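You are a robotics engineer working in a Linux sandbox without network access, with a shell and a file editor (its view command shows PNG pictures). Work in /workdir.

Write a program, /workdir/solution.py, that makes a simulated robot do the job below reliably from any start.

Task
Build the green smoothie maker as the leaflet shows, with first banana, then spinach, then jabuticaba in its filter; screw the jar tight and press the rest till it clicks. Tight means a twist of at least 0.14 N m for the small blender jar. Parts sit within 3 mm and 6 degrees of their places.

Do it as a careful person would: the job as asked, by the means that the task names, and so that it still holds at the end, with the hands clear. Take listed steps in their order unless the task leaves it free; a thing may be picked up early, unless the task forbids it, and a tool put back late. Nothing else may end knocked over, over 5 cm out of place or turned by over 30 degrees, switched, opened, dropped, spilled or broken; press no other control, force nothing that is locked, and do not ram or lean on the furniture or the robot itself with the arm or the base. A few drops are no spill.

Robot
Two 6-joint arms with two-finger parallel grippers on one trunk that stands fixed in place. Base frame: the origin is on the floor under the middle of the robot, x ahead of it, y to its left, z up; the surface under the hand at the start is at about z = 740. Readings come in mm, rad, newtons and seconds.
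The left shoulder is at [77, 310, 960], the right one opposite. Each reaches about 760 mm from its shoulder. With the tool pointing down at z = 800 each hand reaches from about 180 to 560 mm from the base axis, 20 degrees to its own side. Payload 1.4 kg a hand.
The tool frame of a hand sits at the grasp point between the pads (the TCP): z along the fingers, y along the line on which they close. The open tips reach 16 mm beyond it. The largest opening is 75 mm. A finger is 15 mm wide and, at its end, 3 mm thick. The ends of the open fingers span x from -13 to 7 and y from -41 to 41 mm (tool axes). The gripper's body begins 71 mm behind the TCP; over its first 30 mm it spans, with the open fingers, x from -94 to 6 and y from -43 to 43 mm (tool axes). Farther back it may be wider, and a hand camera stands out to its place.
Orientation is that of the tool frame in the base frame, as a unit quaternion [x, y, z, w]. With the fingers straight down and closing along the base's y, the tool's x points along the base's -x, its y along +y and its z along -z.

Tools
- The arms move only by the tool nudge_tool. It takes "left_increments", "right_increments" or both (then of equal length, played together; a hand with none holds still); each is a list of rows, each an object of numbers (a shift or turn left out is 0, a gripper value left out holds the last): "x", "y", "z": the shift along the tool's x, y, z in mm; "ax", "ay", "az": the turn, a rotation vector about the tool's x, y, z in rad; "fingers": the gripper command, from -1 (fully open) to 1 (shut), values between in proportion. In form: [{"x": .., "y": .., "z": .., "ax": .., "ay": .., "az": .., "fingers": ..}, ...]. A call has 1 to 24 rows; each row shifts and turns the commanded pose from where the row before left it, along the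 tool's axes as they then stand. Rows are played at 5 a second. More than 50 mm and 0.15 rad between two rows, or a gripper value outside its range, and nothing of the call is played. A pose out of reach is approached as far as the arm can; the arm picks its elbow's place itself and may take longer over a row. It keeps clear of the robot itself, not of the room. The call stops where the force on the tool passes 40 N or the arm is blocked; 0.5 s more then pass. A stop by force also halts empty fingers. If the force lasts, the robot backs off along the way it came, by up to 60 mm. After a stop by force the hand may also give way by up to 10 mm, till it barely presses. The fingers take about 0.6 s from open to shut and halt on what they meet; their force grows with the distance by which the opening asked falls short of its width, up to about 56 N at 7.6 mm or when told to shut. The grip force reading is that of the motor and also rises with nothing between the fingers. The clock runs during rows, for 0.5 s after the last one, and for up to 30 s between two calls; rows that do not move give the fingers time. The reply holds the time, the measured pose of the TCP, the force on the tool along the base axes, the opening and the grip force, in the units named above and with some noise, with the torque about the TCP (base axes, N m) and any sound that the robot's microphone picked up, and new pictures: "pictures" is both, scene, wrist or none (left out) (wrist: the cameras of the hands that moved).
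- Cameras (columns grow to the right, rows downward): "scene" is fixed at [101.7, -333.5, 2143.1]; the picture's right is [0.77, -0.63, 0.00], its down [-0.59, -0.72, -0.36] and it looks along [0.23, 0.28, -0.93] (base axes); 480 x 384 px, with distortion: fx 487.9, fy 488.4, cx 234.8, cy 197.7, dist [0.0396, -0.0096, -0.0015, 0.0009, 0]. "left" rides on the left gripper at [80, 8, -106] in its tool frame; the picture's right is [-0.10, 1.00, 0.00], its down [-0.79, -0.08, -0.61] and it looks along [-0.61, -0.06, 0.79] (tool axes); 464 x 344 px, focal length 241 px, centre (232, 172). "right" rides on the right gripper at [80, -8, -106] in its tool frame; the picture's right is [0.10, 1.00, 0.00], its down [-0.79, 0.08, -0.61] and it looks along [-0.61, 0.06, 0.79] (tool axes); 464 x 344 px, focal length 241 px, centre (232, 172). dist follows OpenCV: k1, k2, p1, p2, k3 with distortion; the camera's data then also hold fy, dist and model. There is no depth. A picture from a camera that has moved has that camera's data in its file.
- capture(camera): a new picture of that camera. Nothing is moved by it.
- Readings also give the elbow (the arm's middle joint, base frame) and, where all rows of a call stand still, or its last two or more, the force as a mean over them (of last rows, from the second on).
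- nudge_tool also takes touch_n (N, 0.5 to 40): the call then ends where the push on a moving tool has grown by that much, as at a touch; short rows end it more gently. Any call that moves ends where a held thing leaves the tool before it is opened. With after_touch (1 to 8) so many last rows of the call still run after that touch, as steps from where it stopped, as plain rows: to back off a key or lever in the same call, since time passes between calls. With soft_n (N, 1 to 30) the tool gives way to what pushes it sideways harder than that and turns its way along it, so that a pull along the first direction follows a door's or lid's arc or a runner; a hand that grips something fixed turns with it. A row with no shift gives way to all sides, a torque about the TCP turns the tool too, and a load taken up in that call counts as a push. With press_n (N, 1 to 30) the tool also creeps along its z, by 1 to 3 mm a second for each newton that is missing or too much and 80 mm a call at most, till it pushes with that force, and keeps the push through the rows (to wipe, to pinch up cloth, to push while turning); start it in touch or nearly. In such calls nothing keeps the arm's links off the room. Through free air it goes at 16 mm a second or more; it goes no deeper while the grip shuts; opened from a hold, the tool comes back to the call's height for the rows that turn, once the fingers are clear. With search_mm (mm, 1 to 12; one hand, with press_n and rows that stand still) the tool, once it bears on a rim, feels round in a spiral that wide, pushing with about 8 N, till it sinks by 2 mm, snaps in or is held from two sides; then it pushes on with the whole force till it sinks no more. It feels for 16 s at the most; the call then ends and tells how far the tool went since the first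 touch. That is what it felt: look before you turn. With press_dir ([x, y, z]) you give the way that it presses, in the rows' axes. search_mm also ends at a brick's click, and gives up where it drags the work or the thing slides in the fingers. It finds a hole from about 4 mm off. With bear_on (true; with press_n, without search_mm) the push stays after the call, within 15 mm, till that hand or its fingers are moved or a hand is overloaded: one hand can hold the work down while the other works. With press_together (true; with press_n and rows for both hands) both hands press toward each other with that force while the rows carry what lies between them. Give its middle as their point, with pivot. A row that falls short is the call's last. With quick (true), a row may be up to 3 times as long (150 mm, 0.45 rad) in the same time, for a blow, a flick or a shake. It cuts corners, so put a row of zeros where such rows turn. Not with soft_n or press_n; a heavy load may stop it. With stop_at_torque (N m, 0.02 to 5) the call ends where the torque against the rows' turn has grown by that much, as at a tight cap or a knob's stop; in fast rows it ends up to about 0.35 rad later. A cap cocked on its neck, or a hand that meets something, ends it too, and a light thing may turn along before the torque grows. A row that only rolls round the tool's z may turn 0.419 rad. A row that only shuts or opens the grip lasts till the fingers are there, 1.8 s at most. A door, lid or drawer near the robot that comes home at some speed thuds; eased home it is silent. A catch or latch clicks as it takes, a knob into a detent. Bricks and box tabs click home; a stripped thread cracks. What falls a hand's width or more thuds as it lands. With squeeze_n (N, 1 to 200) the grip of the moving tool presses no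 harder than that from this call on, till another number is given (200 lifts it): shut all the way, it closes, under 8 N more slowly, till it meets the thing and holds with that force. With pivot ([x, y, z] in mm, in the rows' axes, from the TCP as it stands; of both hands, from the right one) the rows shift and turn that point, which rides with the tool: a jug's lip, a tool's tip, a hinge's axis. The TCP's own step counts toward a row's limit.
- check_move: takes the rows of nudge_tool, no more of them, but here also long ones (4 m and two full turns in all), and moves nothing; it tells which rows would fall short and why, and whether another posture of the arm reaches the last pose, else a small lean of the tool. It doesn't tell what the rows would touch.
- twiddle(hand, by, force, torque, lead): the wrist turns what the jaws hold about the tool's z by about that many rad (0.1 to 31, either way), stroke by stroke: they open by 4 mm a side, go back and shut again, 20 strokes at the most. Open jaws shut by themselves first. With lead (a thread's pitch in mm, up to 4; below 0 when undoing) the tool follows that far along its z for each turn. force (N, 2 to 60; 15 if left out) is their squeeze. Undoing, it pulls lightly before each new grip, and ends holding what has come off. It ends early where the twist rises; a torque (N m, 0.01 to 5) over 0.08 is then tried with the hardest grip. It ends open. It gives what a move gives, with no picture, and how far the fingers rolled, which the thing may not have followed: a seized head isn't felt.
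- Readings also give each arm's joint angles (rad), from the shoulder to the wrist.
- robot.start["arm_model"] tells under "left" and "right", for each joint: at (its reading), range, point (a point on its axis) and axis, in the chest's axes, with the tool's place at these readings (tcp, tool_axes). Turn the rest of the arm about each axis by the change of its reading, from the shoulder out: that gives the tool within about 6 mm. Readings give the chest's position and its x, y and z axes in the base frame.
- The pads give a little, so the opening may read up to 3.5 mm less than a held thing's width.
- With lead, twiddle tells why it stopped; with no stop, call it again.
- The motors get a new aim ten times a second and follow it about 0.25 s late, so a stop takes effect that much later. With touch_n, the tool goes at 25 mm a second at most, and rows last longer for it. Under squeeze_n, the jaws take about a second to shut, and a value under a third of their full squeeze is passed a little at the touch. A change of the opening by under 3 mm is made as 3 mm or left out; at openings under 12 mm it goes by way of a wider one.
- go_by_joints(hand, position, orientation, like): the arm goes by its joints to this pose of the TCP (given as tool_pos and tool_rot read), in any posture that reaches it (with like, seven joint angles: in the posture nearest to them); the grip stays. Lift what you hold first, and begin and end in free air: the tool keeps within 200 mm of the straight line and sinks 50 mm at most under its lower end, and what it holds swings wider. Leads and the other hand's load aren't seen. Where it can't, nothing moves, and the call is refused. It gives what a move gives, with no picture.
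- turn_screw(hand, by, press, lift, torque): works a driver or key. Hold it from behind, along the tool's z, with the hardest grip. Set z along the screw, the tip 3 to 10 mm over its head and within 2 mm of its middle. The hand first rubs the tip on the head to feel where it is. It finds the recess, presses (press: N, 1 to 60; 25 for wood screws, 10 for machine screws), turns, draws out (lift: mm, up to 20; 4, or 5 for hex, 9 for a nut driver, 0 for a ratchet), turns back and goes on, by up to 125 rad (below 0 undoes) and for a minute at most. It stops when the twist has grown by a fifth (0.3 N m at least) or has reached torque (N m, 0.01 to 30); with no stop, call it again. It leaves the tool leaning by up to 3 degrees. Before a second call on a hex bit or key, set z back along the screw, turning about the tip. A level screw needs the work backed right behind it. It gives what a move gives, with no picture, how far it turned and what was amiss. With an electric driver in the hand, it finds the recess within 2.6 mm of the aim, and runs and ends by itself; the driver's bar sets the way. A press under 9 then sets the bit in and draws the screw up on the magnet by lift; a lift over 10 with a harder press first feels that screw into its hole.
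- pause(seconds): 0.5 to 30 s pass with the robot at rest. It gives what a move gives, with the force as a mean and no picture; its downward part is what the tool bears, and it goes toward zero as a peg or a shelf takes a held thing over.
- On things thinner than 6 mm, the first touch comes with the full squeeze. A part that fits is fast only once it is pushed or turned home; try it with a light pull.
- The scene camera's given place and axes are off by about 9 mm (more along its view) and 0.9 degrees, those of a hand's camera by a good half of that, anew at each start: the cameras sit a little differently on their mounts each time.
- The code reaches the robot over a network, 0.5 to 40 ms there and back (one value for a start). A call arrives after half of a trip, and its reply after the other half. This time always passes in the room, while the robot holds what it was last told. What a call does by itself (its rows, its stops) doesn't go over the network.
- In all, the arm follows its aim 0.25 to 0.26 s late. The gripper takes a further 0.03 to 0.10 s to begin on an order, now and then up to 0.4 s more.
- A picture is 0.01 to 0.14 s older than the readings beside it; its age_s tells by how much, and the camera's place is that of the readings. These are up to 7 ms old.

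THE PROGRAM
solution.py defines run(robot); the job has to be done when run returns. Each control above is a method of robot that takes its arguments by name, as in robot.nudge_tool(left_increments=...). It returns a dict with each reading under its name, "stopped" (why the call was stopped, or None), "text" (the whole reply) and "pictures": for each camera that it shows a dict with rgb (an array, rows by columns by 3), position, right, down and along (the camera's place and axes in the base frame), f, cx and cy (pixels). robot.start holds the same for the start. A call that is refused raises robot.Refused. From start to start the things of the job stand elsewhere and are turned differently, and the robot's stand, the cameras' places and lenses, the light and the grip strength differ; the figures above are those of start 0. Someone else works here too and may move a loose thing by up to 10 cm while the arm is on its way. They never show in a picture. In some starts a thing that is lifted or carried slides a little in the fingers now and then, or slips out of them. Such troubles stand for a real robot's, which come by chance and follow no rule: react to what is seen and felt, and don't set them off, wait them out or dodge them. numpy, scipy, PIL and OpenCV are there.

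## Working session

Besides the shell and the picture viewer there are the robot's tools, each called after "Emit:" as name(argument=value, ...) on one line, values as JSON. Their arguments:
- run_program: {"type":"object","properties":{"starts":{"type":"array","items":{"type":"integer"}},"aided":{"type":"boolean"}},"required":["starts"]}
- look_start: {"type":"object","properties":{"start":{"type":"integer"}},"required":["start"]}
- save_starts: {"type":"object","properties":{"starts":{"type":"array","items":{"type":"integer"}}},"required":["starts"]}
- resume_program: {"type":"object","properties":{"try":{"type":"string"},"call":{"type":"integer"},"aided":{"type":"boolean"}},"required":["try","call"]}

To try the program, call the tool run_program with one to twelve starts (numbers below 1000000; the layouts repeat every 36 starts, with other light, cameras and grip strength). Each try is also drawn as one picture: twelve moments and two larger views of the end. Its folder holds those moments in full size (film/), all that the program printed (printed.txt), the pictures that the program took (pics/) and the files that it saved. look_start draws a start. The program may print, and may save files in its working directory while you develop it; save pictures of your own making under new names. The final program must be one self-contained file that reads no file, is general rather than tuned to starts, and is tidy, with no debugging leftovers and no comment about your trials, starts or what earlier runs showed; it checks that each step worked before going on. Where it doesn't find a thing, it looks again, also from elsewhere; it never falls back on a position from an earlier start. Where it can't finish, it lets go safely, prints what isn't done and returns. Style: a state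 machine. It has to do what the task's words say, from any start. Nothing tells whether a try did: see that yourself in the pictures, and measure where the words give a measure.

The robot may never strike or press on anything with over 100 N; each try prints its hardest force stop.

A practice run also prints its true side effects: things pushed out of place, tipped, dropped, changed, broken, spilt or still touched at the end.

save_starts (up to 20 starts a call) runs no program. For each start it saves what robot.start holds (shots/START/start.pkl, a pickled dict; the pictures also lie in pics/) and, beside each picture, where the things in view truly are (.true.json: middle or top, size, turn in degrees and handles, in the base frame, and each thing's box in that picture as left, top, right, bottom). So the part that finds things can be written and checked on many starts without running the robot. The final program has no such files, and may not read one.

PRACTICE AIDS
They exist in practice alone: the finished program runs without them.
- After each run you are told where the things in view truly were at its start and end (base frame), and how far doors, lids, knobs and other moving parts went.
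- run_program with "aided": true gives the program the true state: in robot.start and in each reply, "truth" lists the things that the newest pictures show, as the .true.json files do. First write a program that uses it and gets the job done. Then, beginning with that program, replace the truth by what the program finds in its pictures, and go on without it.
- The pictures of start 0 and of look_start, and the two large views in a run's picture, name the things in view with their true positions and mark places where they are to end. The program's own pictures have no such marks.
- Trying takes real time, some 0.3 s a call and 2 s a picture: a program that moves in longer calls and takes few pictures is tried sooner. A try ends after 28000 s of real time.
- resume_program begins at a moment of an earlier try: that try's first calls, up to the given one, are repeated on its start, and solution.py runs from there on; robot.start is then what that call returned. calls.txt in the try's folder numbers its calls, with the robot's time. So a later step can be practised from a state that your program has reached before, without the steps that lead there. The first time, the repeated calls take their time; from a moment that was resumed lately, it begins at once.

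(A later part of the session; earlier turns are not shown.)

```bash
cd /workdir && cat src/d_belief.py
```

```text
# ---------------------------------------------------------------- where things are

LIMB_ERRORS = 24
ERRORS = LIMB_ERRORS * len(SIDES) + 6 * len(SHAPES)
SIZE_ERROR = 0.15
EDGE_ERROR = 0.0015     # rad


def spread(flat, up=None, tilt=0.0):
    """Standard deviations of a pose: sideways, upward, and of its tilt in degrees."""
    return np.r_[flat, flat, flat if up is None else up, np.radians([tilt, tilt, tilt])]


class Part:
    """A part, placed in the frame of what carries it: the room (None), the base or a hand."""

    def __init__(self, name, slot):
        self.name, self.shape, self.slot = name, SHAPES[name], slot
        self.carrier, self.local = None, None
        self.size_error = SIZE_ERROR

    @property
    def found(self):
        return self.local is not None

    @property
    def frame(self):
        return self.carrier.pose if self.carrier else np.eye(4)

    @property
    def pose(self):
        return self.frame @ self.local

    @property
    def foot(self):
        return self.pose[:3, 3]

    def motion(self):
        """The twist that each of the estimate's errors gives this part."""
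        motion = self.carrier.motion() if self.carrier else np.zeros((6, ERRORS))
        motion[:, self.slot] = twist_at(self.foot, self.frame[:3, :3])
        return motion

    def correct(self, change):
        if self.found:
            self.local = displaced(self.local, change)


class Limb:
    """An arm's readings and their errors: each joint's offset, slope and play, and the tool's seat on the wrist."""
    OFFSET = np.radians(3.0)
    TIP_ERROR = 4.0
    SLOPE = np.array([0.03, 0.01, 0.01, 0.01, 0.01, 0.01])
    PLAY = np.radians([0.05, 0.04, 0.04, 0.08, 0.06, 0.06])
    BACKLASH = np.array([0.0019, 0, 0, 0, 0, 0])

    def __init__(self, side, start, slot):
        self.side, self.slot = side, slot
        self.chain = Chain(start["arm_model"][side], np.array(start["chest position"]))
        self.offset, self.slope, self.play, self.seat = np.zeros((4, 6))
        self.angles = self.chain.home
        self.read(start)
        self.given_mount = inverse(self.reading) @ Picture(start["pictures"][side]).given_pose
        self.mount = self.given_mount

    def read(self, reply):
        self.reading = pose_of(Rotation.from_quat(reply[self.side + "_tool_rot"]).as_matrix(),
                               reply[self.side + "_tool_pos"])
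        self.motors = np.array(reply[self.side + "_joint angles"])[Chain.JOINTS]
        self.angles = np.clip(self.angles, self.motors - self.BACKLASH, self.motors + self.BACKLASH)
        self.opening = reply[self.side + "_grip_width"]
        self.force = np.array(reply[self.side + "_ft_force"])

    def error(self, angles):
        return self.offset + self.play + self.slope * (angles - self.chain.home)

    @property
    def pose(self):
        truly, read = (self.chain.forward(a)[0] for a in (self.angles + self.error(self.angles), self.motors))
        return truly @ inverse(read) @ self.reading @ displaced(np.eye(4), self.seat)

    @property
    def camera(self):
        return self.pose @ self.mount

    def motion(self):
        pose, points, axes = self.chain.forward(self.angles + self.error(self.angles))
        joints = np.c_[np.cross(points, axes), axes].T
        motion = np.zeros((6, ERRORS))
        motion[:, self.slot] = np.c_[joints, joints * (self.angles - self.chain.home), joints,
                                     twist_at(pose[:3, 3], pose[:3, :3])]
        return motion

    def correct(self, change):
        self.offset, self.slope, self.play, self.seat = change.reshape(4, 6) + [self.offset, self.slope, self.play, self.seat]

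    def first_doubt(self):
        """The joints' offsets are large, but together they leave the tool's position about right."""
        shift = np.linalg.solve(twist_at(self.pose[:3, 3]), self.motion()[:, self.slot])[:3, :6] / self.TIP_ERROR
        return block_diag(np.linalg.inv(np.eye(6) / self.OFFSET ** 2 + shift.T @ shift),
                          np.diag(np.r_[self.SLOPE, self.PLAY, spread(1.2, tilt=0.3)] ** 2))


@dataclass
class Sighting:
    """A part fitted to a picture: the change to its pose before the camera, and how good the fit is."""
    change: np.ndarray
    information: np.ndarray
    share: float
    shown: float


class Belief:
    """The parts' poses and the arms' errors, with their joint uncertainty (a Kalman filter)."""

    def __init__(self, limbs):
        self.limbs = limbs
        first = LIMB_ERRORS * len(limbs)
        self.parts = {name: Part(name, slice(first + 6 * i, first + 6 * i + 6)) for i, name in enumerate(SHAPES)}
        self.doubt = block_diag(*(limb.first_doubt() for limb in limbs), np.zeros((ERRORS - first, ERRORS - first)))

    def put(self, part, pose, deviations, carrier=None):
        """Starts the part's estimate anew, at a pose in its carrier's frame."""
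        part.carrier, part.local = carrier, pose
        self.doubt[part.slot], self.doubt[:, part.slot] = 0, 0
        self.loosen(part, deviations)

    def loosen(self, part, deviations):
        """Allows for the part having moved; the deviations are in its own axes."""
        axes = np.kron(np.eye(2), part.local[:3, :3])
        self.doubt[part.slot, part.slot] += axes @ np.diag(np.square(deviations)) @ axes.T

    def note_move(self, limb, turned):
        """A joint's play is taken up anew whenever it turns."""
        kept = np.exp(-np.abs(turned) / 0.01)
        offset, play = (np.arange(6) + limb.slot.start + k for k in (0, 12))
        limb.play = limb.play * kept
        self.doubt[play] *= kept[:, None]
        self.doubt[:, play] *= kept
        self.doubt[play, play] += (1 - kept ** 2) * limb.PLAY ** 2
        self.doubt[offset, offset] += (0.003 * turned) ** 2

    def before(self, limb, part):
        """The part's pose before the camera, how it depends on the errors, and the doubt about it."""
        camera = limb.camera
        pose = inverse(camera) @ part.pose
        slopes = np.linalg.solve(twist_at(part.foot, camera[:3, :3]), part.motion() - limb.motion())
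        lever = pose[:3, 2] * part.shape.height / 2
        middle, noise = pose[:3, 3] + lever, np.diag(spread(0.2, tilt=0.5) ** 2)
        size_error = np.hypot(part.size_error, EDGE_ERROR * np.linalg.norm(middle))
        noise[:3, :3] += np.outer(middle, middle) * (size_error / part.shape.radius) ** 2
        doubt = slopes @ self.doubt @ slopes.T + twist_at(lever) @ noise @ twist_at(lever).T
        return pose, slopes, doubt

    def edges(self, part, pose, others):
        """The part's edges that nothing hides, with the part at this pose before the camera."""
        points, across, outward = part.shape.edges(inverse(pose)[:3, 3])
        points, across = carry(pose, points), across @ pose[:3, :3].T
        free = points[:, 2] > 40
        for shape, place in others + [(part.shape, pose)]:
            free &= ~hidden_by(shape.skin, place, points)
            if shape.colour == part.shape.colour:
                outward &= ~hidden_by(shape.own, place, 2 * (points + 1.5 * across))
        self.labels = part.shape.labels[free]
        return points[free], across[free], outward[free] & (part.shape.colour in HUES)

    def neighbours(self, limb, part, pose):
        """The shapes and poses, before the camera, of the parts that lie about the same way."""
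        to_camera, middle = inverse(limb.camera), carry(pose, part.shape.height / 2 * UP)
        near = []
        for other in self.parts.values():
            if other.found and other is not part:
                place = to_camera @ other.pose
                if np.linalg.norm(np.cross(carry(place, other.shape.height / 2 * UP), unit(middle))) < 170:
                    near.append((other.shape, place))
        return near

    def rough_fit(self, picture, part, pose, doubt, others):
        """The change, among those that the doubt allows, that lays the most edges on the picture's."""
        points, across, outward = (a[::2] for a in self.edges(part, pose, others))
        if len(points) < 8:
            return np.zeros(6), 0.0
        normals = picture.normals(points, across)
        root = np.linalg.cholesky(doubt)
        moves = picture.slopes(points, normals, pose[:3, 3]) @ root
        sizes, ways = np.linalg.eigh(moves.T @ moves / len(points))
        counts, pitch = np.full(6, ERRORS), 1.3
        while np.prod(2.0 * counts + 1) > 30000:
            counts, pitch = (3.2 * np.sqrt(np.abs(sizes)) / pitch + 0.3).astype(int), pitch * 1.1
        grid = np.stack(np.meshgrid(*[np.arange(-n, n + 1) * 3.2 / (n + 0.5) for n in counts]), -1).reshape(-1, 6)
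        grid = grid[(grid ** 2).sum(1) < 3.6 ** 2]
        changes = (grid @ (root @ ways).T).astype(np.float32)
        levers = np.cross(np.eye(3)[:, None], points - pose[:3, 3]).astype(np.float32)
        moved = points.astype(np.float32) + changes[:, None, :3] + np.tensordot(changes[:, 3:], levers, 1)
        scores = picture.match(picture.project(moved), normals, outward, part.shape.colour)
        best = (scores - 0.004 * (grid ** 2).sum(1)).argmax()
        return changes[best].astype(float), scores[best]

    def fit(self, limb, picture, part):
        """Fits the part to the picture, near where it is believed to be."""
        pose, _, doubt = self.before(limb, part)
        others, prior = self.neighbours(limb, part, pose), np.linalg.inv(doubt)
        change, score = self.rough_fit(picture, part, pose, doubt, others)
        share = shown = 0.0
        information = np.zeros((6, 6))
        for reach in (4, 3, 3, 2, 2, 1.5) if score > 0.1 else ():
            place = displaced(pose, change)
            points, across, outward = self.edges(part, place, others)
            seen = picture.shows(picture.project(points))
            if seen.sum() < 12:
                return Sighting(change, information, 0.0, 0.0)
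            points, across, outward = points[seen], across[seen], outward[seen]
            normals = picture.normals(points, across)
            offsets, clear = picture.nearest_edges(picture.project(points), normals, outward, part.shape.colour, reach)
            worth = np.where(outward, 1, 0.4)
            weights = worth * clear / (1 + (offsets / (0.25 * reach + 0.3)) ** 2) ** 2
            slopes = picture.slopes(points, normals, place[:3, 3])
            information = 2 * slopes.T * weights @ slopes
            change = change + np.linalg.solve(information + prior, 2 * slopes.T * weights @ offsets - prior @ change)
            share, shown = weights.sum() / worth.sum(), seen.mean()
        return Sighting(change, information, share, shown)

    def accept(self, limb, part, sighting):
        """Corrects all estimates by a sighting."""
        pose, slopes, doubt = self.before(limb, part)
        gain = self.doubt @ slopes.T @ np.linalg.inv(doubt)
        goal, miss = displaced(pose, slopes @ gain @ sighting.change), sighting.change
        for _ in range(3):
            for thing in [*self.limbs, *self.parts.values()]:
                thing.correct(gain[thing.slot] @ miss)
            miss = change_between(inverse(limb.camera) @ part.pose, goal)
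        self.doubt -= gain @ (doubt - np.linalg.inv(np.linalg.inv(doubt) + sighting.information)) @ gain.T
        self.doubt = (self.doubt + self.doubt.T) / 2

    def shown_share(self, limb, picture, part):
        """How much of the part's outline the picture should show."""
        pose = inverse(limb.camera) @ part.pose
        if pose[2, 3] < 0 or np.linalg.norm(pose[:3, 3]) > 600:
            return 0.0
        points = self.edges(part, pose, self.neighbours(limb, part, pose))[0]
        return picture.shows(picture.project(points)).sum() / len(self.edges(part, pose, [])[0].tolist() or [0])

    def search(self, limb, picture, part, places):
        """Seeks the part anew around each of these places, and leaves it at the one that fits best."""
        best = Sighting(np.zeros(6), np.zeros((6, 6)), 0.0, 0.0), places[0]
        for place in places:
            self.put(part, pose_of(position=place), spread(22, 0.5, 0.3))
            if self.shown_share(limb, picture, part) > 0.15:
                sighting = self.fit(limb, picture, part)
                if sighting.shown > 0.5 and sighting.share > best[0].share:
                    best = sighting, place
        self.put(part, pose_of(position=best[1]), spread(22, 0.5, 0.3))
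        return best[0]
```

```bash
cd /workdir && cat src/e_arm.py
```

```text
# ---------------------------------------------------------------- moving an arm

STILL = [{}, {}]
OPEN = 75.0

# Balls (tool x, y, z and radius) that fill the camera with its stalk, the gripper's body and the wrist.
HAND = np.array([(80, 0, -106, 22), (40, 0, -115, 14), (-44, 0, -125, 42), (-44, 0, -175, 42), (-44, 0, -225, 42)]
                + [(x, y, -84, 16) for x in (-8, -44, -80) for y in (-38, 0, 38)], float)


class Trouble(Exception):
    """Something did not go as it should."""


def fingers_for(opening):
    return float(np.clip(1 - 2 * opening / OPEN, -1, 1))


def between(start, goal, share):
    return displaced(start, share * change_between(start, goal))


def rows_along(poses, times):
    """Rows for nudge_tool that ease along the poses, which take these times (in rows) to reach."""
    count = int(times[-1] + 2.5)
    speeds = np.minimum(np.minimum(np.arange(count) + 1, count - np.arange(count)), 3)
    marks = np.interp(np.cumsum(speeds) / speeds.sum() * times[-1], times, np.arange(len(poses))) * (1 - 1e-9)
    stops = poses[:1] + [between(poses[int(mark)], poses[int(mark) + 1], mark % 1) for mark in marks]
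    steps = [change_between(np.eye(4), inverse(start) @ goal) for start, goal in zip(stops, stops[1:])]
    return [dict(zip(("x", "y", "z", "ax", "ay", "az"), step)) for step in steps]


class Arm(Limb):
    """An arm that is sent to true poses."""
    STICTION = np.array([0.0049, 0.0055, 0.0045, 0.0045, 0.0035, 0.0035])   # rad by which a joint trails its aim
    STIFFNESS = np.array([80, 80, 80, 12, 12, 12]) * 1000.0                # N mm per rad

    def __init__(self, robot, side, slot):
        super().__init__(side, robot.start, slot)
        self.robot, self.belief, self.reply = robot, None, robot.start
        self.lag = np.zeros(6)

    def nudge(self, rows, **options):
        """Plays the rows, and tells why they were stopped (None if they were not)."""
        for first in range(0, len(rows), 24):
            last = first + 24 >= len(rows)
            batch = [{key: float(value) for key, value in row.items()} for row in rows[first:first + 24]]
            self.reply = self.robot.nudge_tool(**{self.side + "_increments": batch},
                                               **{k: v for k, v in options.items() if last or k != "pictures"})
            for limb in self.belief.limbs:
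                before = limb.angles
                limb.read(self.reply)
                self.belief.note_move(limb, limb.angles - before)
            stopped = self.reply["stopped"] or next((key for key in self.reply if "out of reach" in key), None)
            if stopped:
                return stopped
        return None

    def angles_for(self, goal, near=None):
        """The joint readings at which the tool truly stands at the goal, and by how much it misses that."""
        near = self.angles if near is None else near
        model_goal = goal @ inverse(self.pose) @ self.chain.forward(self.angles + self.error(self.angles))[0]
        angles, miss = self.chain.solve(model_goal, near + self.error(near), self.error(near))
        return angles - self.error(angles - self.error(near)), miss

    def reaches(self, goal):
        angles, miss = self.angles_for(goal)
        return miss < 0.5 and angles[2] > 0.75 and (np.abs(angles[:, None] - self.chain.limits) > 0.06).all()

    def yield_to(self, force):
        """How far the motors' aim has to lead the joints for the tool to push with this force."""
        pose, points, axes = self.chain.forward(self.angles)
        return np.cross(axes, pose[:3, 3] - points) @ force / self.STIFFNESS

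    def push(self, force, pace=5, **options):
        """Pushes with this force from where the tool stands."""
        commands = [self.angles + self.lag, self.angles + self.yield_to(force)]
        stopped = self.follow(commands, pace, **options)
        self.lag = self.motors - self.angles if stopped else commands[-1] - self.angles
        return stopped

    def go(self, *goals, pace=35, opening=None, **options):
        """Moves the tool through these true poses, by at most pace mm a row, and lets it come to rest."""
        angles, lag = self.angles, self.lag
        commands = [angles + lag]
        for start, goal in zip((self.pose, *goals), goals):
            count = int(np.linalg.norm(change_between(start, goal) * np.repeat([1, 200], 3)) / 25) + 1
            for share in np.arange(1, count + 1) / count:
                ahead, miss = self.angles_for(between(start, goal, share), angles)
                if miss > 10:
                    raise Trouble(f"the {self.side} arm cannot reach {goal[:3, 3].round()}")
                lag = np.clip(lag + 4 * (ahead - angles), -self.STICTION, self.STICTION)
                commands += [angles + lag, ahead + lag]
                angles = ahead
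        stopped = self.follow(commands, pace, opening, **options)
        if np.abs(commands[-1] - commands[0]).max() > 0.12 and pace > 6:
            self.rest()
        self.lag = self.motors - self.angles if stopped else np.clip(commands[-1] - self.angles, -self.STICTION, self.STICTION)
        return stopped

    def follow(self, commands, pace, opening=None, **options):
        """Leads the motors' aim along these joint angles."""
        poses = [self.chain.forward(angles)[0] for angles in commands]
        steps = np.array([change_between(*pair) for pair in zip(poses, poses[1:])])
        lengths = np.c_[np.linalg.norm(steps[:, :3], axis=1), 300 * np.linalg.norm(steps[:, 3:], axis=1),
                        280 * np.abs(np.diff(commands, axis=0))]
        rows = rows_along(poses, np.r_[0, np.cumsum(lengths.max(1) + 1e-3)] / pace)
        if opening is not None:
            rows[0]["fingers"] = fingers_for(opening)
        return self.nudge(rows + STILL, **options)

    def rest(self):
        for _ in range(5):
            before = self.angles
            self.nudge([{}])
            if np.abs(self.angles - before).max() < 0.01:
                break

    def settle(self, goal, within=0.9, pace=15, **options):
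        """Moves to a true pose, and makes up for what the soft joints fall short."""
        for attempt in range(4):
            stopped = self.go(goal, pace=3 if attempt else pace, **options)
            miss = change_between(self.pose, goal)
            if stopped or np.linalg.norm(miss * (1, 1, 0.5, 50, 50, 50)) < within:
                break
        return stopped

    def set_fingers(self, opening, **options):
        return self.nudge([{"fingers": fingers_for(opening)}] + STILL, **options)

    def picture(self):
        picture = Picture(self.robot.capture(camera=self.side)["pictures"][self.side])
        for limb in self.belief.limbs:
            picture.cover_gripper(inverse(self.camera) @ limb.pose, limb.opening, PALM if limb is self else BODY)
        return picture

    def clearance(self, pose, opening=None, but=None):
        """How far the hand, with what it holds, would stay from the table and from the other parts."""
        half = (self.opening if opening is None else opening) / 2
        fingers = [(x, sign * (half + y), z, radius) for sign in (1, -1)
                   for x, y, z, radius in ((2, 1.5, 11, 4), (-2, 3, -5, 7), (-10, 4, -25, 12), (-25, 6, -50, 18))]
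        balls = np.vstack([HAND, fingers])
        for part in self.belief.parts.values():
            if part.carrier is self:
                balls = np.vstack([balls, np.c_[carry(part.local, part.shape.rims[::8]), np.zeros(len(part.shape.rims[::8]))]])
        points, radii = carry(pose, balls[:, :3]), balls[:, 3]
        gaps = points[:, 2] - np.where(radii > 12, RIB_Z - 5, TABLE_Z - 5)
        for part in self.belief.parts.values():
            if part.found and part is not but and part.carrier is not self:
                for radius, top in part.shape.bulk:
                    beyond = np.c_[np.linalg.norm(points[:, :2] - part.foot[:2], axis=1) - radius,
                                   points[:, 2] - part.foot[2] - top]
                    gaps = np.minimum(gaps, np.linalg.norm(np.maximum(beyond, 0), axis=1) + np.minimum(beyond.max(1), 0))
        return (gaps - radii).min()

    def drawn_in(self, pose):
        """The pose, or the nearest one to it toward the shoulder that is in easy reach."""
        back = -heading(self.toward(pose[:3, 3]))
        return next((p for p in (shifted(pose, back * step) for step in range(0, 200, 15)) if self.reaches(p)), pose)

    def travel(self, goal, pace=35, opening=None):
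        """Goes to a pose in free air by a way that is in reach and keeps clear of everything known."""
        start, ways = self.pose, []
        for lift in (None, 0, 40, 90, 150, 220):
            height = max(start[2, 3], goal[2, 3]) + (lift or 0)
            vias = [] if lift is None else [self.drawn_in(shifted(p, UP * (height - p[2, 3]))) for p in (start, goal)]
            stops = [start, *vias, goal]
            poses = [between(a, b, share) for a, b in zip(stops, stops[1:]) for share in np.linspace(0, 1, 9)]
            if all(self.angles_for(p)[1] < 5 for p in poses[::2]):
                ends = [(self.clearance(p), p[:3, 3]) for p in (start, goal)]
                wanted = [min(40, *(gap + 0.4 * np.linalg.norm(p[:3, 3] - at) for gap, at in ends)) for p in poses]
                ways.append((max(want - self.clearance(p) for want, p in zip(wanted, poses)), stops[1:]))
                if ways[-1][0] < 3:
                    break
        if not ways or min(way[0] for way in ways) > 25:
            raise Trouble(f"the {self.side} arm has no free way to {goal[:3, 3].round()}")
        if self.go(*min(ways, key=lambda way: way[0])[1], pace=pace, opening=opening):
            raise Trouble(f"the {self.side} arm was stopped on its way")

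    def toward(self, point):
        """The yaw at which this arm faces the point."""
        return bearing(point - self.chain.points[0])
```

```bash
cd /workdir && cat dev0.py mk.py mock.py build.sh
```

```text
# ================================================================ development harness
import pickle, base64, zlib, time
np.set_printoptions(precision=1, suppress=True, linewidth=200)
NAMES={'green motor base':'base','jar pad':'pad','impeller plate':'impeller','gasket':'gasket','filter tube':'filter','banana chunk':'banana','frozen spinach ball':'spinach','frozen jabuticaba':'jabuticaba','drive clutch':'clutch','jar collar':'collar','small blender jar':'jar','black jar lid':'lid','filler cap':'cap'}
TRUTH={}; CALLS=[]
import builtins
OUT=[]
def print(*a,**k):
    OUT.append(' '.join(str(x) for x in a).replace('  ',' ').replace('[ ','['))
def true_foot(n):
    t=TRUTH[n]; p=np.array(t['centre'],float)-UP*(SHAPES[n].height/2 if n!='base' else -39); a=np.radians(t['yaw'])
    if n=='base': p+=4*heading(a+np.pi/2)
    if n=='jar': p-=19*heading(a)
    return p
class Spy:
    def __init__(s,robot):
        s.r=robot; s.start=robot.start; s.Refused=robot.Refused; s.n=0; s.last=None; s.verbose=False; s.note(robot.start)
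    def note(s,o):
        for t in o.get('truth') or []:
            if t['name'] in NAMES: TRUTH[NAMES[t['name']]]=dict(t,call=s.n)
    def __getattr__(s,name):
        f=getattr(s.r,name)
        def call(**kw):
            o=f(**kw); s.n+=1; s.note(o); CALLS.append((s.n,name,kw,{k:v for k,v in o.items() if k not in ('pictures','truth')}))
            if name=='capture': s.last=o['pictures'][kw['camera']]
            else:
                extra=[l for l in o['text'].split('\n') if not l.startswith(('left_','right_','t:','chest','left joints','right joints','stops so far'))]
                opts={k:v for k,v in kw.items() if 'increments' not in k and k!='press_dir'}
                if s.verbose or o['stopped'] or opts or extra:
                    side='left' if 'left_increments' in kw or kw.get('hand')=='left' else 'right'
                    print('   #%d t%.0f'%(s.n,o['t']),side[0],opts,'f',np.array(o[side+'_ft_force']),'tq',np.round(o[side+'_wrist_torque'],2).tolist(),'w',o[side+'_grip_width'],'gf',o[side+'_gripper_force'],'p',np.array(o[side+'_tool_pos']),'|',' '.join(extra)[:400])
            return o
        return call
def dump(B):
    return dict(doubt=B.doubt.copy(),limbs={l.side:dict(offset=l.offset,play=l.play,slope=l.slope,seat=l.seat,motors=l.motors,lag=l.lag,mount=l.mount,given_mount=l.given_mount,chain=dict(l.chain.__dict__),angles=l.angles,reading=l.reading,opening=l.opening) for l in B.limbs},
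                parts={n:(getattr(p.carrier,'name',getattr(p.carrier,'side',None)),p.local,p.size_error) for n,p in B.parts.items()})
def restore(st,robot=None):
    arms=[]
    for i,side in enumerate(SIDES):
        a=Arm.__new__(Arm); a.__dict__.update(st['limbs'][side]); d=a.chain; a.chain=Chain.__new__(Chain); a.chain.__dict__.update(d)
        a.side,a.slot,a.robot=side,slice(24*i,24*i+24),robot
        if robot and side+'_tool_pos' in robot.start: a.read(robot.start); a.reply=robot.start
        arms.append(a)
    B=Belief(arms); B.doubt=st['doubt'].copy(); car={**B.parts,'left':arms[0],'right':arms[1],None:None}
    for n,(c,l,e) in st['parts'].items(): B.parts[n].carrier,B.parts[n].local,B.parts[n].size_error=car[c],l,e
    for a in arms: a.belief=B
    return B
LOG=[]; MARKS={}
def mark(B,name):
    r=B.limbs[0].robot; MARKS[name]=dict(call=r.n,state=dump(B),truth=dict(TRUTH)); pickle.dump(MARKS,open('marks.pkl','wb')); print('MARK',name,r.n)
DRY=False
def look(arm,*names,least=.4):
    if DRY: arm.robot.capture(camera=arm.side); return
    B=arm.belief; pic=arm.picture(); before=dump(B); out=[]
    for n in names or [n for n,p in B.parts.items() if p.found]:
        p=B.parts[n]
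        if not p.found or B.shown_share(arm,pic,p)<(.2 if names else .45): continue
        s=B.fit(arm,pic,p); kept=B.doubt.copy(); B.loosen(p,spread(3,tilt=3 if p.carrier else .3)); w=B.fit(arm,pic,p)
        if w.share>max(s.share+.1,least): s=w; out.append('WIDE')
        else: B.doubt=kept
        out.append('%s %.2f %s'%(n[:4],s.share,(arm.camera[:3,:3]@s.change[:3]).round(1)) if names else '%s %.2f'%(n[:4],s.share))
        if s.share>least: B.accept(arm,p,s)
        elif p.carrier is None and n in TRUTH and np.linalg.norm((true_foot(n)-p.foot)[:2])>8:
            print('MOVED',n); B.put(p,pose_of(position=true_foot(n)*(1,1,0)+UP*p.shape.rests_at),spread(1,.3,.2))
    LOG.append(dict(call=arm.robot.n,side=arm.side,pic=arm.robot.last,before=before,after=dump(B),truth=dict(TRUTH),names=names))
    print('look%d #%d'%(len(LOG)-1,arm.robot.n),arm.side[0],' '.join(out))
def tell(B,*names):
    for n in names:
        p=B.parts[n]; t=TRUTH.get(n)
        print('  ',n,'est rel',p.foot-B.parts['base'].foot*(n!='base'),'tilt %.1f'%tilt_of(p.pose),*(('true',true_foot(n)-true_foot('base')*(n!='base'),'tilt',t['tilt'],'yaw',t['yaw'],'@',t['call']) if t else ()))
def begin(robot):
    r=Spy(robot)
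    if 'SAVED' in globals():
        m=pickle.loads(zlib.decompress(base64.b64decode(SAVED))); TRUTH.update({**m['truth'],**TRUTH}); r.n=m['call']; return restore(m['state'],r)
    arms=[Arm(r,s,slice(24*i,24*i+24)) for i,s in enumerate(SIDES)]; B=Belief(arms)
    for a in arms: a.belief=B; a.mount,q=fit_mount([Picture(r.start['pictures'][a.side])],a.given_mount,75)
    return B
def run(robot):
    B=begin(robot); t0=time.perf_counter()
    try: experiment(B,*B.limbs,B.parts)
    except Exception:
        import traceback; print(traceback.format_exc())
    finally: pickle.dump(LOG,open('log.pkl','wb')); pickle.dump(CALLS,open('calls.pkl','wb')); print('real s %.0f cpu %.0f'%(time.perf_counter()-t0,time.process_time())); open('log.txt','w').write('\n'.join(OUT)+'\n')
def tool(yaw,pitch,p): return pose_of(leaning(yaw,pitch),p)
def grasp_on(foot,yaw,pitch,aside,low,ahead=0):
    """tool pose whose finger tips' lowest corner is low above the foot"""
    R=leaning(yaw,pitch); tip=R@(2,0,12); corner=R@(7,0,15.2)
    return pose_of(R,foot+aside*R[:,1]+ahead*heading(yaw)-tip*(1,1,0)+UP*(low-corner[2]))
def attach(arm,part):
    CALLS.append((arm.robot.n,'attach',arm.side,part.name))
    local=inverse(arm.pose)@part.pose; B=arm.belief; B.put(part,local,spread(0.0),arm)
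    part.size_error=2.0 if part.name in('pad','gasket') else SIZE_ERROR
    B.doubt[part.slot,part.slot]=np.diag(np.r_[1,2,1,np.radians([3,2,2])]**2)
def detach(arm,part,carrier=None,dev=spread(3,tilt=3),pose=None):
    pose=part.pose if pose is None else pose
    arm.belief.put(part,inverse(carrier.pose)@pose if carrier else pose,dev,carrier)
def tool_for(arm,part,foot,yaw=None):
    """tool pose that holds the part upright at foot"""
    axis=part.pose[:3,2]; R=turn(np.cross(axis,UP))@arm.pose[:3,:3]
    if yaw is not None: R=turn(UP*wrapped(yaw-bearing(np.cross(R[:,1],UP))))@R
    return pose_of(R,foot-R@part.local[:3,3])
def least_pitch(arm,f,lo=0):
    return next(p for p in range(lo,95,2) if all(arm.reaches(g) for g in f(p)))
def survey(B,L,R,P):
    for a,p in ((L,(330,300,1000)),(R,(330,-300,1010))):
        a.go(tool(0,0,p)); a.picture()
    for n in TRUTH: B.put(P[n],pose_of(position=true_foot(n)*(1,1,0)+UP*P[n].shape.rests_at),spread(.7,.3,.2))
    look(L); look(R)
    L.go(tool(-.4,20,(440,130,990))); look(L)
    for n in TRUTH:
        if not P[n].found: B.put(P[n],pose_of(position=true_foot(n)*(1,1,0)+UP*P[n].shape.rests_at),spread(.7,.3,.2))
def pick(a,part,pitch,aside,low,opening,squeeze,yaw=None,hover=50,ahead=0,lift=30):
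    g=lambda: grasp_on(part.foot,a.toward(part.foot+aside*heading(a.toward(part.foot)+np.pi/2)) if yaw is None else yaw,pitch,aside,low,ahead)
    a.go(shifted(g(),UP*(hover+70)),shifted(g(),UP*hover),opening=opening); look(a)
    a.go(shifted(g(),UP*(part.shape.height-low+8)),pace=20); look(a,part.name)
    a.settle(g(),pace=6); look(a,part.name); print('miss',change_between(a.pose,g())[:3])
    a.set_fingers(0,squeeze_n=squeeze); attach(a,part)
    a.go(shifted(a.pose,UP*lift),pace=10); look(a,part.name); tell(a.belief,part.name)
def bring(a,part,z,high=50,looks=2,refs=('base',)):
    base=a.belief.parts['base']; yaw=a.toward(base.foot+(a.pose[:3,3]-part.foot)@a.pose[:3,1]*heading(a.toward(base.foot)+np.pi/2))
    at=lambda h: tool_for(a,part,base.foot+UP*h,yaw)
    a.go(shifted(a.pose,UP*max(0,at(z+high)[2,3]-a.pose[2,3])),at(z+high)); look(a,*refs,part.name)
    for k in range(looks):
        a.settle(at(z)); look(a,*refs,part.name); tell(a.belief,part.name)
    return at
def press(a,n,rows=10,**kw):
    return a.nudge([{}]*rows,press_n=n,press_dir=[float(x) for x in -a.reading[2,:3]],**kw)
def pitch_for(a,base,zs,aside=0,low=4,lo=0):
    p=least_pitch(a,lambda p:[grasp_on(base.foot+UP*z,a.toward(base.foot+aside*heading(a.toward(base.foot)+np.pi/2)),p,aside,low) for z in zs],lo); print('pitch',p); return p

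def watch(a,target,view=62,dist=330,off=19,yaw=None):
    """observer pose: the target off degrees above the picture's middle"""
    yaw=a.toward(target) if yaw is None else yaw
    R=leaning(yaw,view-37.7+off); eye=target-dist*(heading(yaw)*np.sin(np.radians(view))-UP*np.cos(np.radians(view)))
    return pose_of(R,eye-R@a.mount[:3,3])
def refind(a,part,pic=None):
    n=part.name
    if np.linalg.norm((true_foot(n)-part.foot)[:2])>8: print('MOVED',n); a.belief.put(part,pose_of(position=true_foot(n)*(1,1,0)+UP*part.shape.rests_at),spread(1,.3,.2))
def tamp(a,foot,pitch,opening,forces,aside=0,O=None,names=()):
    yaw=a.toward(foot); g=lambda low: corner_on(foot+UP*low,yaw,pitch,aside)
    a.go(g(25),opening=opening); look(a,'base',*names); a.go(g(6),pace=8); a.go(g(-1),pace=3)
    for n in forces:
        if a.push(-UP*n): break
        print('push',n,a.reply[a.side+'_mean force'],'miss',change_between(a.pose,g(0))[:3])
        if a.reply.get('heard'): break
    a.push(0*UP); a.go(g(40),pace=15)
def corner_on(p,yaw,pitch,aside=0):
    R=leaning(yaw,pitch); return pose_of(R,p+aside*R[:,1]-R@(6,0,15.2))
def align(a,O,part,at,z,refs=('base',)):
    base=a.belief.parts['base']
    look(O,*refs,part.name); a.go(at(z),pace=3); look(a,*refs,part.name); tell(a.belief,part.name)
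def seat(B,part,z): CALLS.append((B.limbs[0].robot.n,'seat',part.name,z)); part.size_error=SIZE_ERROR; B.put(part,pose_of(position=UP*z),spread(.5,1,.5),B.parts['base'])
def presses(a,forces,hard=0):
    for n in forces:
        if a.push(-UP*n): break
        print('push',n,a.reply[a.side+'_mean force'],'z %.1f'%a.pose[2,3])
        if a.reply.get('heard'): break
    else:
        if hard:
            pose,points,axes=a.chain.forward(a.angles); d=unit(a.yield_to(-UP)@np.cross(axes,pose[:3,3]-points))
            a.nudge([{}]*10,press_n=hard,press_dir=[float(x) for x in d@a.reading[:3,:3]]); a.lag=np.zeros(6); a.nudge(STILL); print(a.force,a.pose[2,3]); return
    a.push(0*UP)

def sink(a,O,part,at,z0,z1,refs=('base',)):
    for k in range(3):
        a.go(at(z0),pace=3); look(O,*refs,part.name); look(a,*refs,part.name); tell(a.belief,part.name)
        a.go(at(z1),pace=2); a.push(-UP*3); z=(part.foot-a.belief.parts['base'].foot)[2]; print('sunk to %.1f'%z)
        if z<z1+3: return True
# mk.py run mark exp.py... : build solution.py that resumes from a mark
import sys,pickle,glob,zlib,base64,subprocess
run=glob.glob('runs/%s*'%sys.argv[1])[0]; m=pickle.load(open(run+'/marks.pkl','rb'))[sys.argv[2]]
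open('saved.py','w').write('SAVED=%r\n'%base64.b64encode(zlib.compress(pickle.dumps(m))))
subprocess.run(['./build.sh','dev0.py','saved.py']+sys.argv[3:]); print(run,'call',m['call'])
# mock.py [start] : dry-runs solution.py (dev build) on an ideal robot without pictures
import sys,pickle,json,numpy as np,os,shutil,tempfile
G={'__name__':'m'}; exec(open('/workdir/solution.py').read(),G); from scipy.spatial.transform import Rotation
class Mock:
    Refused=type('Refused',(Exception,),{})
    def __init__(s,n):
        s.start=st=pickle.load(open('/workdir/shots/%d/start.pkl'%n,'rb')); s.t=0; s.calls=s.pics=0
        st['truth']=json.load(open('/workdir/shots/%d/pics/000_scene.true.json'%n))['things']
        s.ch={k:G['Chain'](st['arm_model'][k],np.array(st['chest position'])) for k in G['SIDES']}; s.q={k:c.home.copy() for k,c in s.ch.items()}; s.w={k:75. for k in s.q}
        if 'SAVED' in G:
            m=pickle.loads(G['zlib'].decompress(G['base64'].b64decode(G['SAVED'])))
            for k in s.q: s.q[k]=m['state']['limbs'][k]['motors']; s.w[k]=m['state']['limbs'][k]['opening']
            s.start={**st,**s.reply(),'truth':[]}
        s.aim={k:s.ch[k].forward(s.q[k])[0] for k in s.q}
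    def reply(s):
        o={'t':s.t,'stopped':None,'text':'','pictures':s.start['pictures']}
        for k,q in s.q.items():
            T=s.ch[k].forward(q)[0]; o.update({k+'_tool_pos':T[:3,3].round(1),k+'_tool_rot':Rotation.from_matrix(T[:3,:3]).as_quat(),k+'_joint angles':np.insert(q,2,0),k+'_grip_width':s.w[k],k+'_gripper_force':0,k+'_ft_force':[0,0,0],k+'_mean force':[0,0,0],k+'_wrist_torque':[0,0,0]})
        return o
    def nudge_tool(s,**kw):
        s.calls+=1
        for k in s.q:
            for r in kw.get(k+'_increments',[]):
                d=np.array([r.get(a,0) for a in('x','y','z','ax','ay','az')]); assert np.linalg.norm(d[:3])<=50 and np.linalg.norm(d[3:])<=.15,d
                s.aim[k]=s.aim[k]@G['displaced'](np.eye(4),d); s.q[k],miss=s.ch[k].solve(s.aim[k],s.q[k],0); s.t+=.2
                if 'fingers' in r: s.w[k]=(1-r['fingers'])*37.5
        s.t+=.5; return s.reply()
    def capture(s,camera):
        s.pics+=1; o=s.reply(); o['pictures']={camera:dict(s.start['pictures'][camera],rgb=np.full((344,464,3),120,np.uint8))}; return o
if __name__=='__main__':
    os.chdir(tempfile.mkdtemp()); G['DRY']=True; r=Mock(int(sys.argv[1])); G['run'](r)
    print('\n'.join(l[:200] for l in G['OUT'] if '-v' in sys.argv or not l.startswith(('look','  #','  '))or 'File' in l)); print('sim t %.0f calls %d pics %d'%(r.t,r.calls,r.pics))
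#!/bin/bash
# build.sh [extra files...] -> solution.py (dev build when extras are given)
cd /workdir; cat src/[a-z]_*.py "$@" > solution.py; cat src/[a-z]_*.py > core.py; python3 -m py_compile solution.py
```

Emit:
resume_program(try="022_start1", call=191, aided=true)

```text
start 1: the program ran to its end; ended at 309 s after 18 calls; force stops 0; side effects: none; picture: runs/024_start1/film.png
truly, at the start (base frame, mm): green motor base middle [545.0, 54.0, 793.0], turned -78.0 degrees; jar pad middle [462.0, 385.0, 758.0], turned -91.0 degrees; impeller plate middle [353.0, 362.0, 759.0], turned -91.0 degrees; gasket middle [459.0, 250.0, 757.0], turned -91.0 degrees; filter tube middle [456.0, -384.0, 817.0], turned -93.0 degrees; banana chunk middle [341.0, -208.0, 768.0], turned -93.0 degrees; frozen spinach ball middle [336.0, -293.0, 764.0], turned -93.0 degrees; frozen jabuticaba middle [331.0, -378.0, 763.0], turned -93.0 degrees; drive clutch middle [344.0, 227.0, 756.0], turned -91.0 degrees; jar collar middle [570.0, 384.0, 769.0], turned -91.0 degrees; small blender jar middle [543.0, -263.0, 823.0], turned -93.0 degrees; black jar lid middle [567.0, 249.0, 761.0], turned -91.0 degrees; filler cap middle [551.0, -390.0, 762.0], turned -93.0 degrees; beige fruit board middle [441.0, -298.0, 746.0], turned -93.0 degrees; grey draining board middle [460.0, 315.0, 747.0], turned -91.0 degrees
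truly, at the end (base frame, mm): green motor base middle [545.0, 54.0, 793.0], turned -78.0 degrees; impeller plate middle [548.0, 54.0, 865.0], turned -131.0 degrees; gasket middle [549.0, 55.0, 860.0], turned -102.0 degrees; filter tube middle [456.0, -384.0, 817.0], turned -93.0 degrees; banana chunk middle [341.0, -208.0, 768.0], turned -93.0 degrees; frozen spinach ball middle [336.0, -293.0, 764.0], turned -93.0 degrees; jar collar middle [549.0, 54.0, 859.0], turned -129.0 degrees; small blender jar middle [543.0, -263.0, 823.0], turned -93.0 degrees; black jar lid middle [567.0, 249.0, 761.0], turned -91.0 degrees; filler cap middle [551.0, -390.0, 762.0], turned -93.0 degrees; beige fruit board middle [441.0, -298.0, 746.0], turned -93.0 degrees; grey draining board middle [460.0, 315.0, 747.0], turned -91.0 degrees
```

```bash
cd /workdir && cat show.py crop.py u16.py
```

```text
import sys; from u3 import *
exec(open('dev0.py').read()); print=builtins.print
def show(run,idx,cols=3,sc=1.35,which='after',plain=False):
    L=pickle.load(open(glob.glob('runs/%s*'%run)[0]+'/log.pkl','rb')); ims=[]
    for i in idx:
        l=L[i]; B=restore(l[which]); a=B.limbs[SIDES.index(l['side'])]; pic=Picture(l['pic']); [pic.cover_gripper(inverse(a.camera)@m.pose,m.opening,PALM if m is a else BODY) for m in B.limbs]
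        ims.append(overlay(l['pic']['rgb'],[],sc) if plain else draw(B,a,pic,l['pic']['rgb'],sc))
    cv2.imwrite('v/a.png',mont(ims,cols,1,idx))
if __name__=='__main__':
    a=sys.argv; idx=[int(x) for x in a[2].split(',')]; show(a[1],idx,min(3,len(idx)) if len(idx)!=4 else 2,1.35 if len(idx)>2 else 2,plain='p' in a[3:])
# crop.py RUN i,j,k part [p] : zoomed overlays round a part (upright)
import sys; from show import *
run,idx,name=sys.argv[1],[int(x) for x in sys.argv[2].split(',')],sys.argv[3]; plain='p' in sys.argv[4:]; which='before' if 'b' in sys.argv[4:] else 'after'
L=pickle.load(open(glob.glob('runs/%s*'%run)[0]+'/log.pkl','rb')); ims=[]; W=520
for i in idx:
    l=L[i]; B=restore(l[which]); a=B.limbs[SIDES.index(l['side'])]; pic=Picture(l['pic']); [pic.cover_gripper(inverse(a.camera)@m.pose,m.opening,PALM if m is a else BODY) for m in B.limbs]
    p=B.parts[name]; c=carry(inverse(a.camera)@p.pose,UP*p.shape.height*(.9 if name=='base' else .5)); uv=pic.project(c); r=max(max(p.shape.radius,p.shape.height/2,35)*1.35*241/c[2],30); sc=W/(2*r)
    M=np.array([[-sc,0,W/2+sc*uv[0]],[0,-sc,W*.4+sc*uv[1]]]); rgb=l['pic']['rgb']; rgb=(255*(rgb/255.)**.75).astype(np.uint8)
    im=cv2.warpAffine(np.ascontiguousarray(rgb[...,::-1]),M,(W,int(W*.8)),flags=cv2.INTER_CUBIC)
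    for q in [] if plain else B.parts.values():
        if q.found and (inverse(a.camera)@q.pose)[2,3]>0:
            pose=inverse(a.camera)@q.pose; X,A,O=B.edges(q,pose,B.neighbours(a,q,pose)); s=pic.project(X); ok=pic.shows(s)
            for u,o in zip(s[ok]@M[:,:2].T+M[:,2],O[ok]): cv2.circle(im,(int(u[0]*8),int(u[1]*8)),8,(0,255,0) if o else (255,0,255),-1,cv2.LINE_AA,3)
    cv2.putText(im,str(i),(4,18),0,.6,(0,255,255),2); ims.append(im)
n=3 if len(ims)!=4 else 2
while len(ims)%n and len(ims)>n: ims.append(ims[0]*0)
cv2.imwrite('v/a.png',np.vstack([np.hstack(ims[k:k+n]) for k in range(0,len(ims),n)]))
from show import *
def load(l,w='after'):
    B=restore(l[w]); a=B.limbs[SIDES.index(l['side'])]; pic=Picture(l['pic']); [pic.cover_gripper(inverse(a.camera)@m.pose,m.opening,PALM if m is a else BODY) for m in B.limbs]; TRUTH.update(l['truth']); return B,a,pic
if __name__=='__main__':
  LL=pickle.load(open('runs/020_start1/log.pkl','rb'))
  for i,n in ((5,'clutch'),(6,'clutch'),(7,'clutch'),(9,'clutch'),(13,'pad'),(14,'pad'),(15,'pad'),(16,'pad'),(17,'pad'),(18,'pad'),(23,'collar'),(24,'collar'),(25,'collar')):
    for tilt in (.1,4):
        B,a,pic=load(LL[i]); p=B.parts[n]; B.loosen(p,spread(5,tilt=tilt)); s=B.fit(a,pic,p); pose,_,doubt=B.before(a,p); m=a.mount@displaced(pose,s.change)
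        post=np.linalg.inv(np.linalg.inv(doubt)+s.information); ray=unit(pose[:3,3])
        print(i,n,tilt,'%.2f'%s.share,'in hand',m[:3,3],'belief',carry(inverse(a.pose),p.foot),'tilt',(a.pose@m)[:2,2]*57.3,'sd ray %.2f'%np.sqrt(ray@post[:3,:3]@ray))
```

```bash
cd /workdir && cat runs/024*/log.txt | cut -c1-220; python3 show.py 024 0,1,2,3,4,5 p
```

```text
look0 #194 l base 0.72 [2.9 -0.8 8.3] coll 0.72 [-1.2 0.8 1.1]
look1 #197 r jar 0.38 filt 0.69 cap 0.46
look2 #200 r base 0.70 coll 0.65 jar 0.47 filt 0.65 cap 0.51
look3 #203 r base 0.73 coll 0.70 jar 0.33 cap 0.45
look4 #206 r base 0.75 coll 0.88 jar 0.41 cap 0.45
look5 #209 r jar 0.43
MARK jar seen 209
real s 31 cpu 2
```

View /workdir/v/a.png

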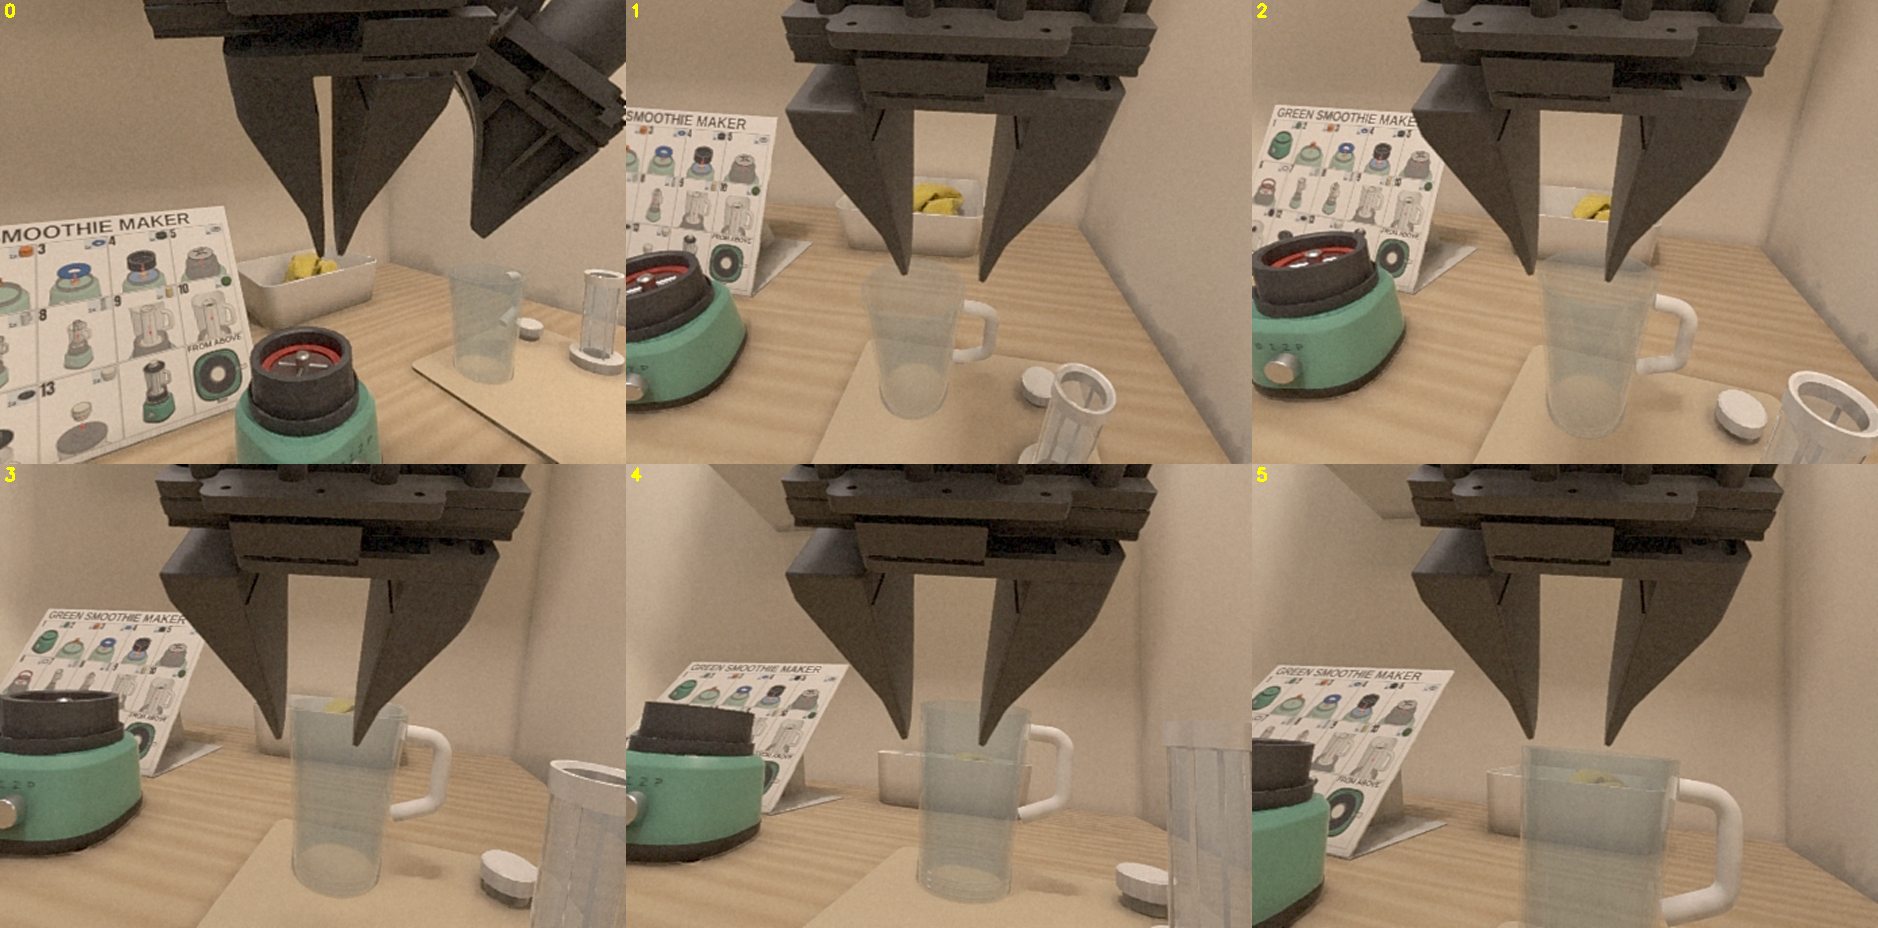

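```bash
cd /workdir && python3 crop.py 024 1,2,3,4,5 jar
```

```text
(no output)
```

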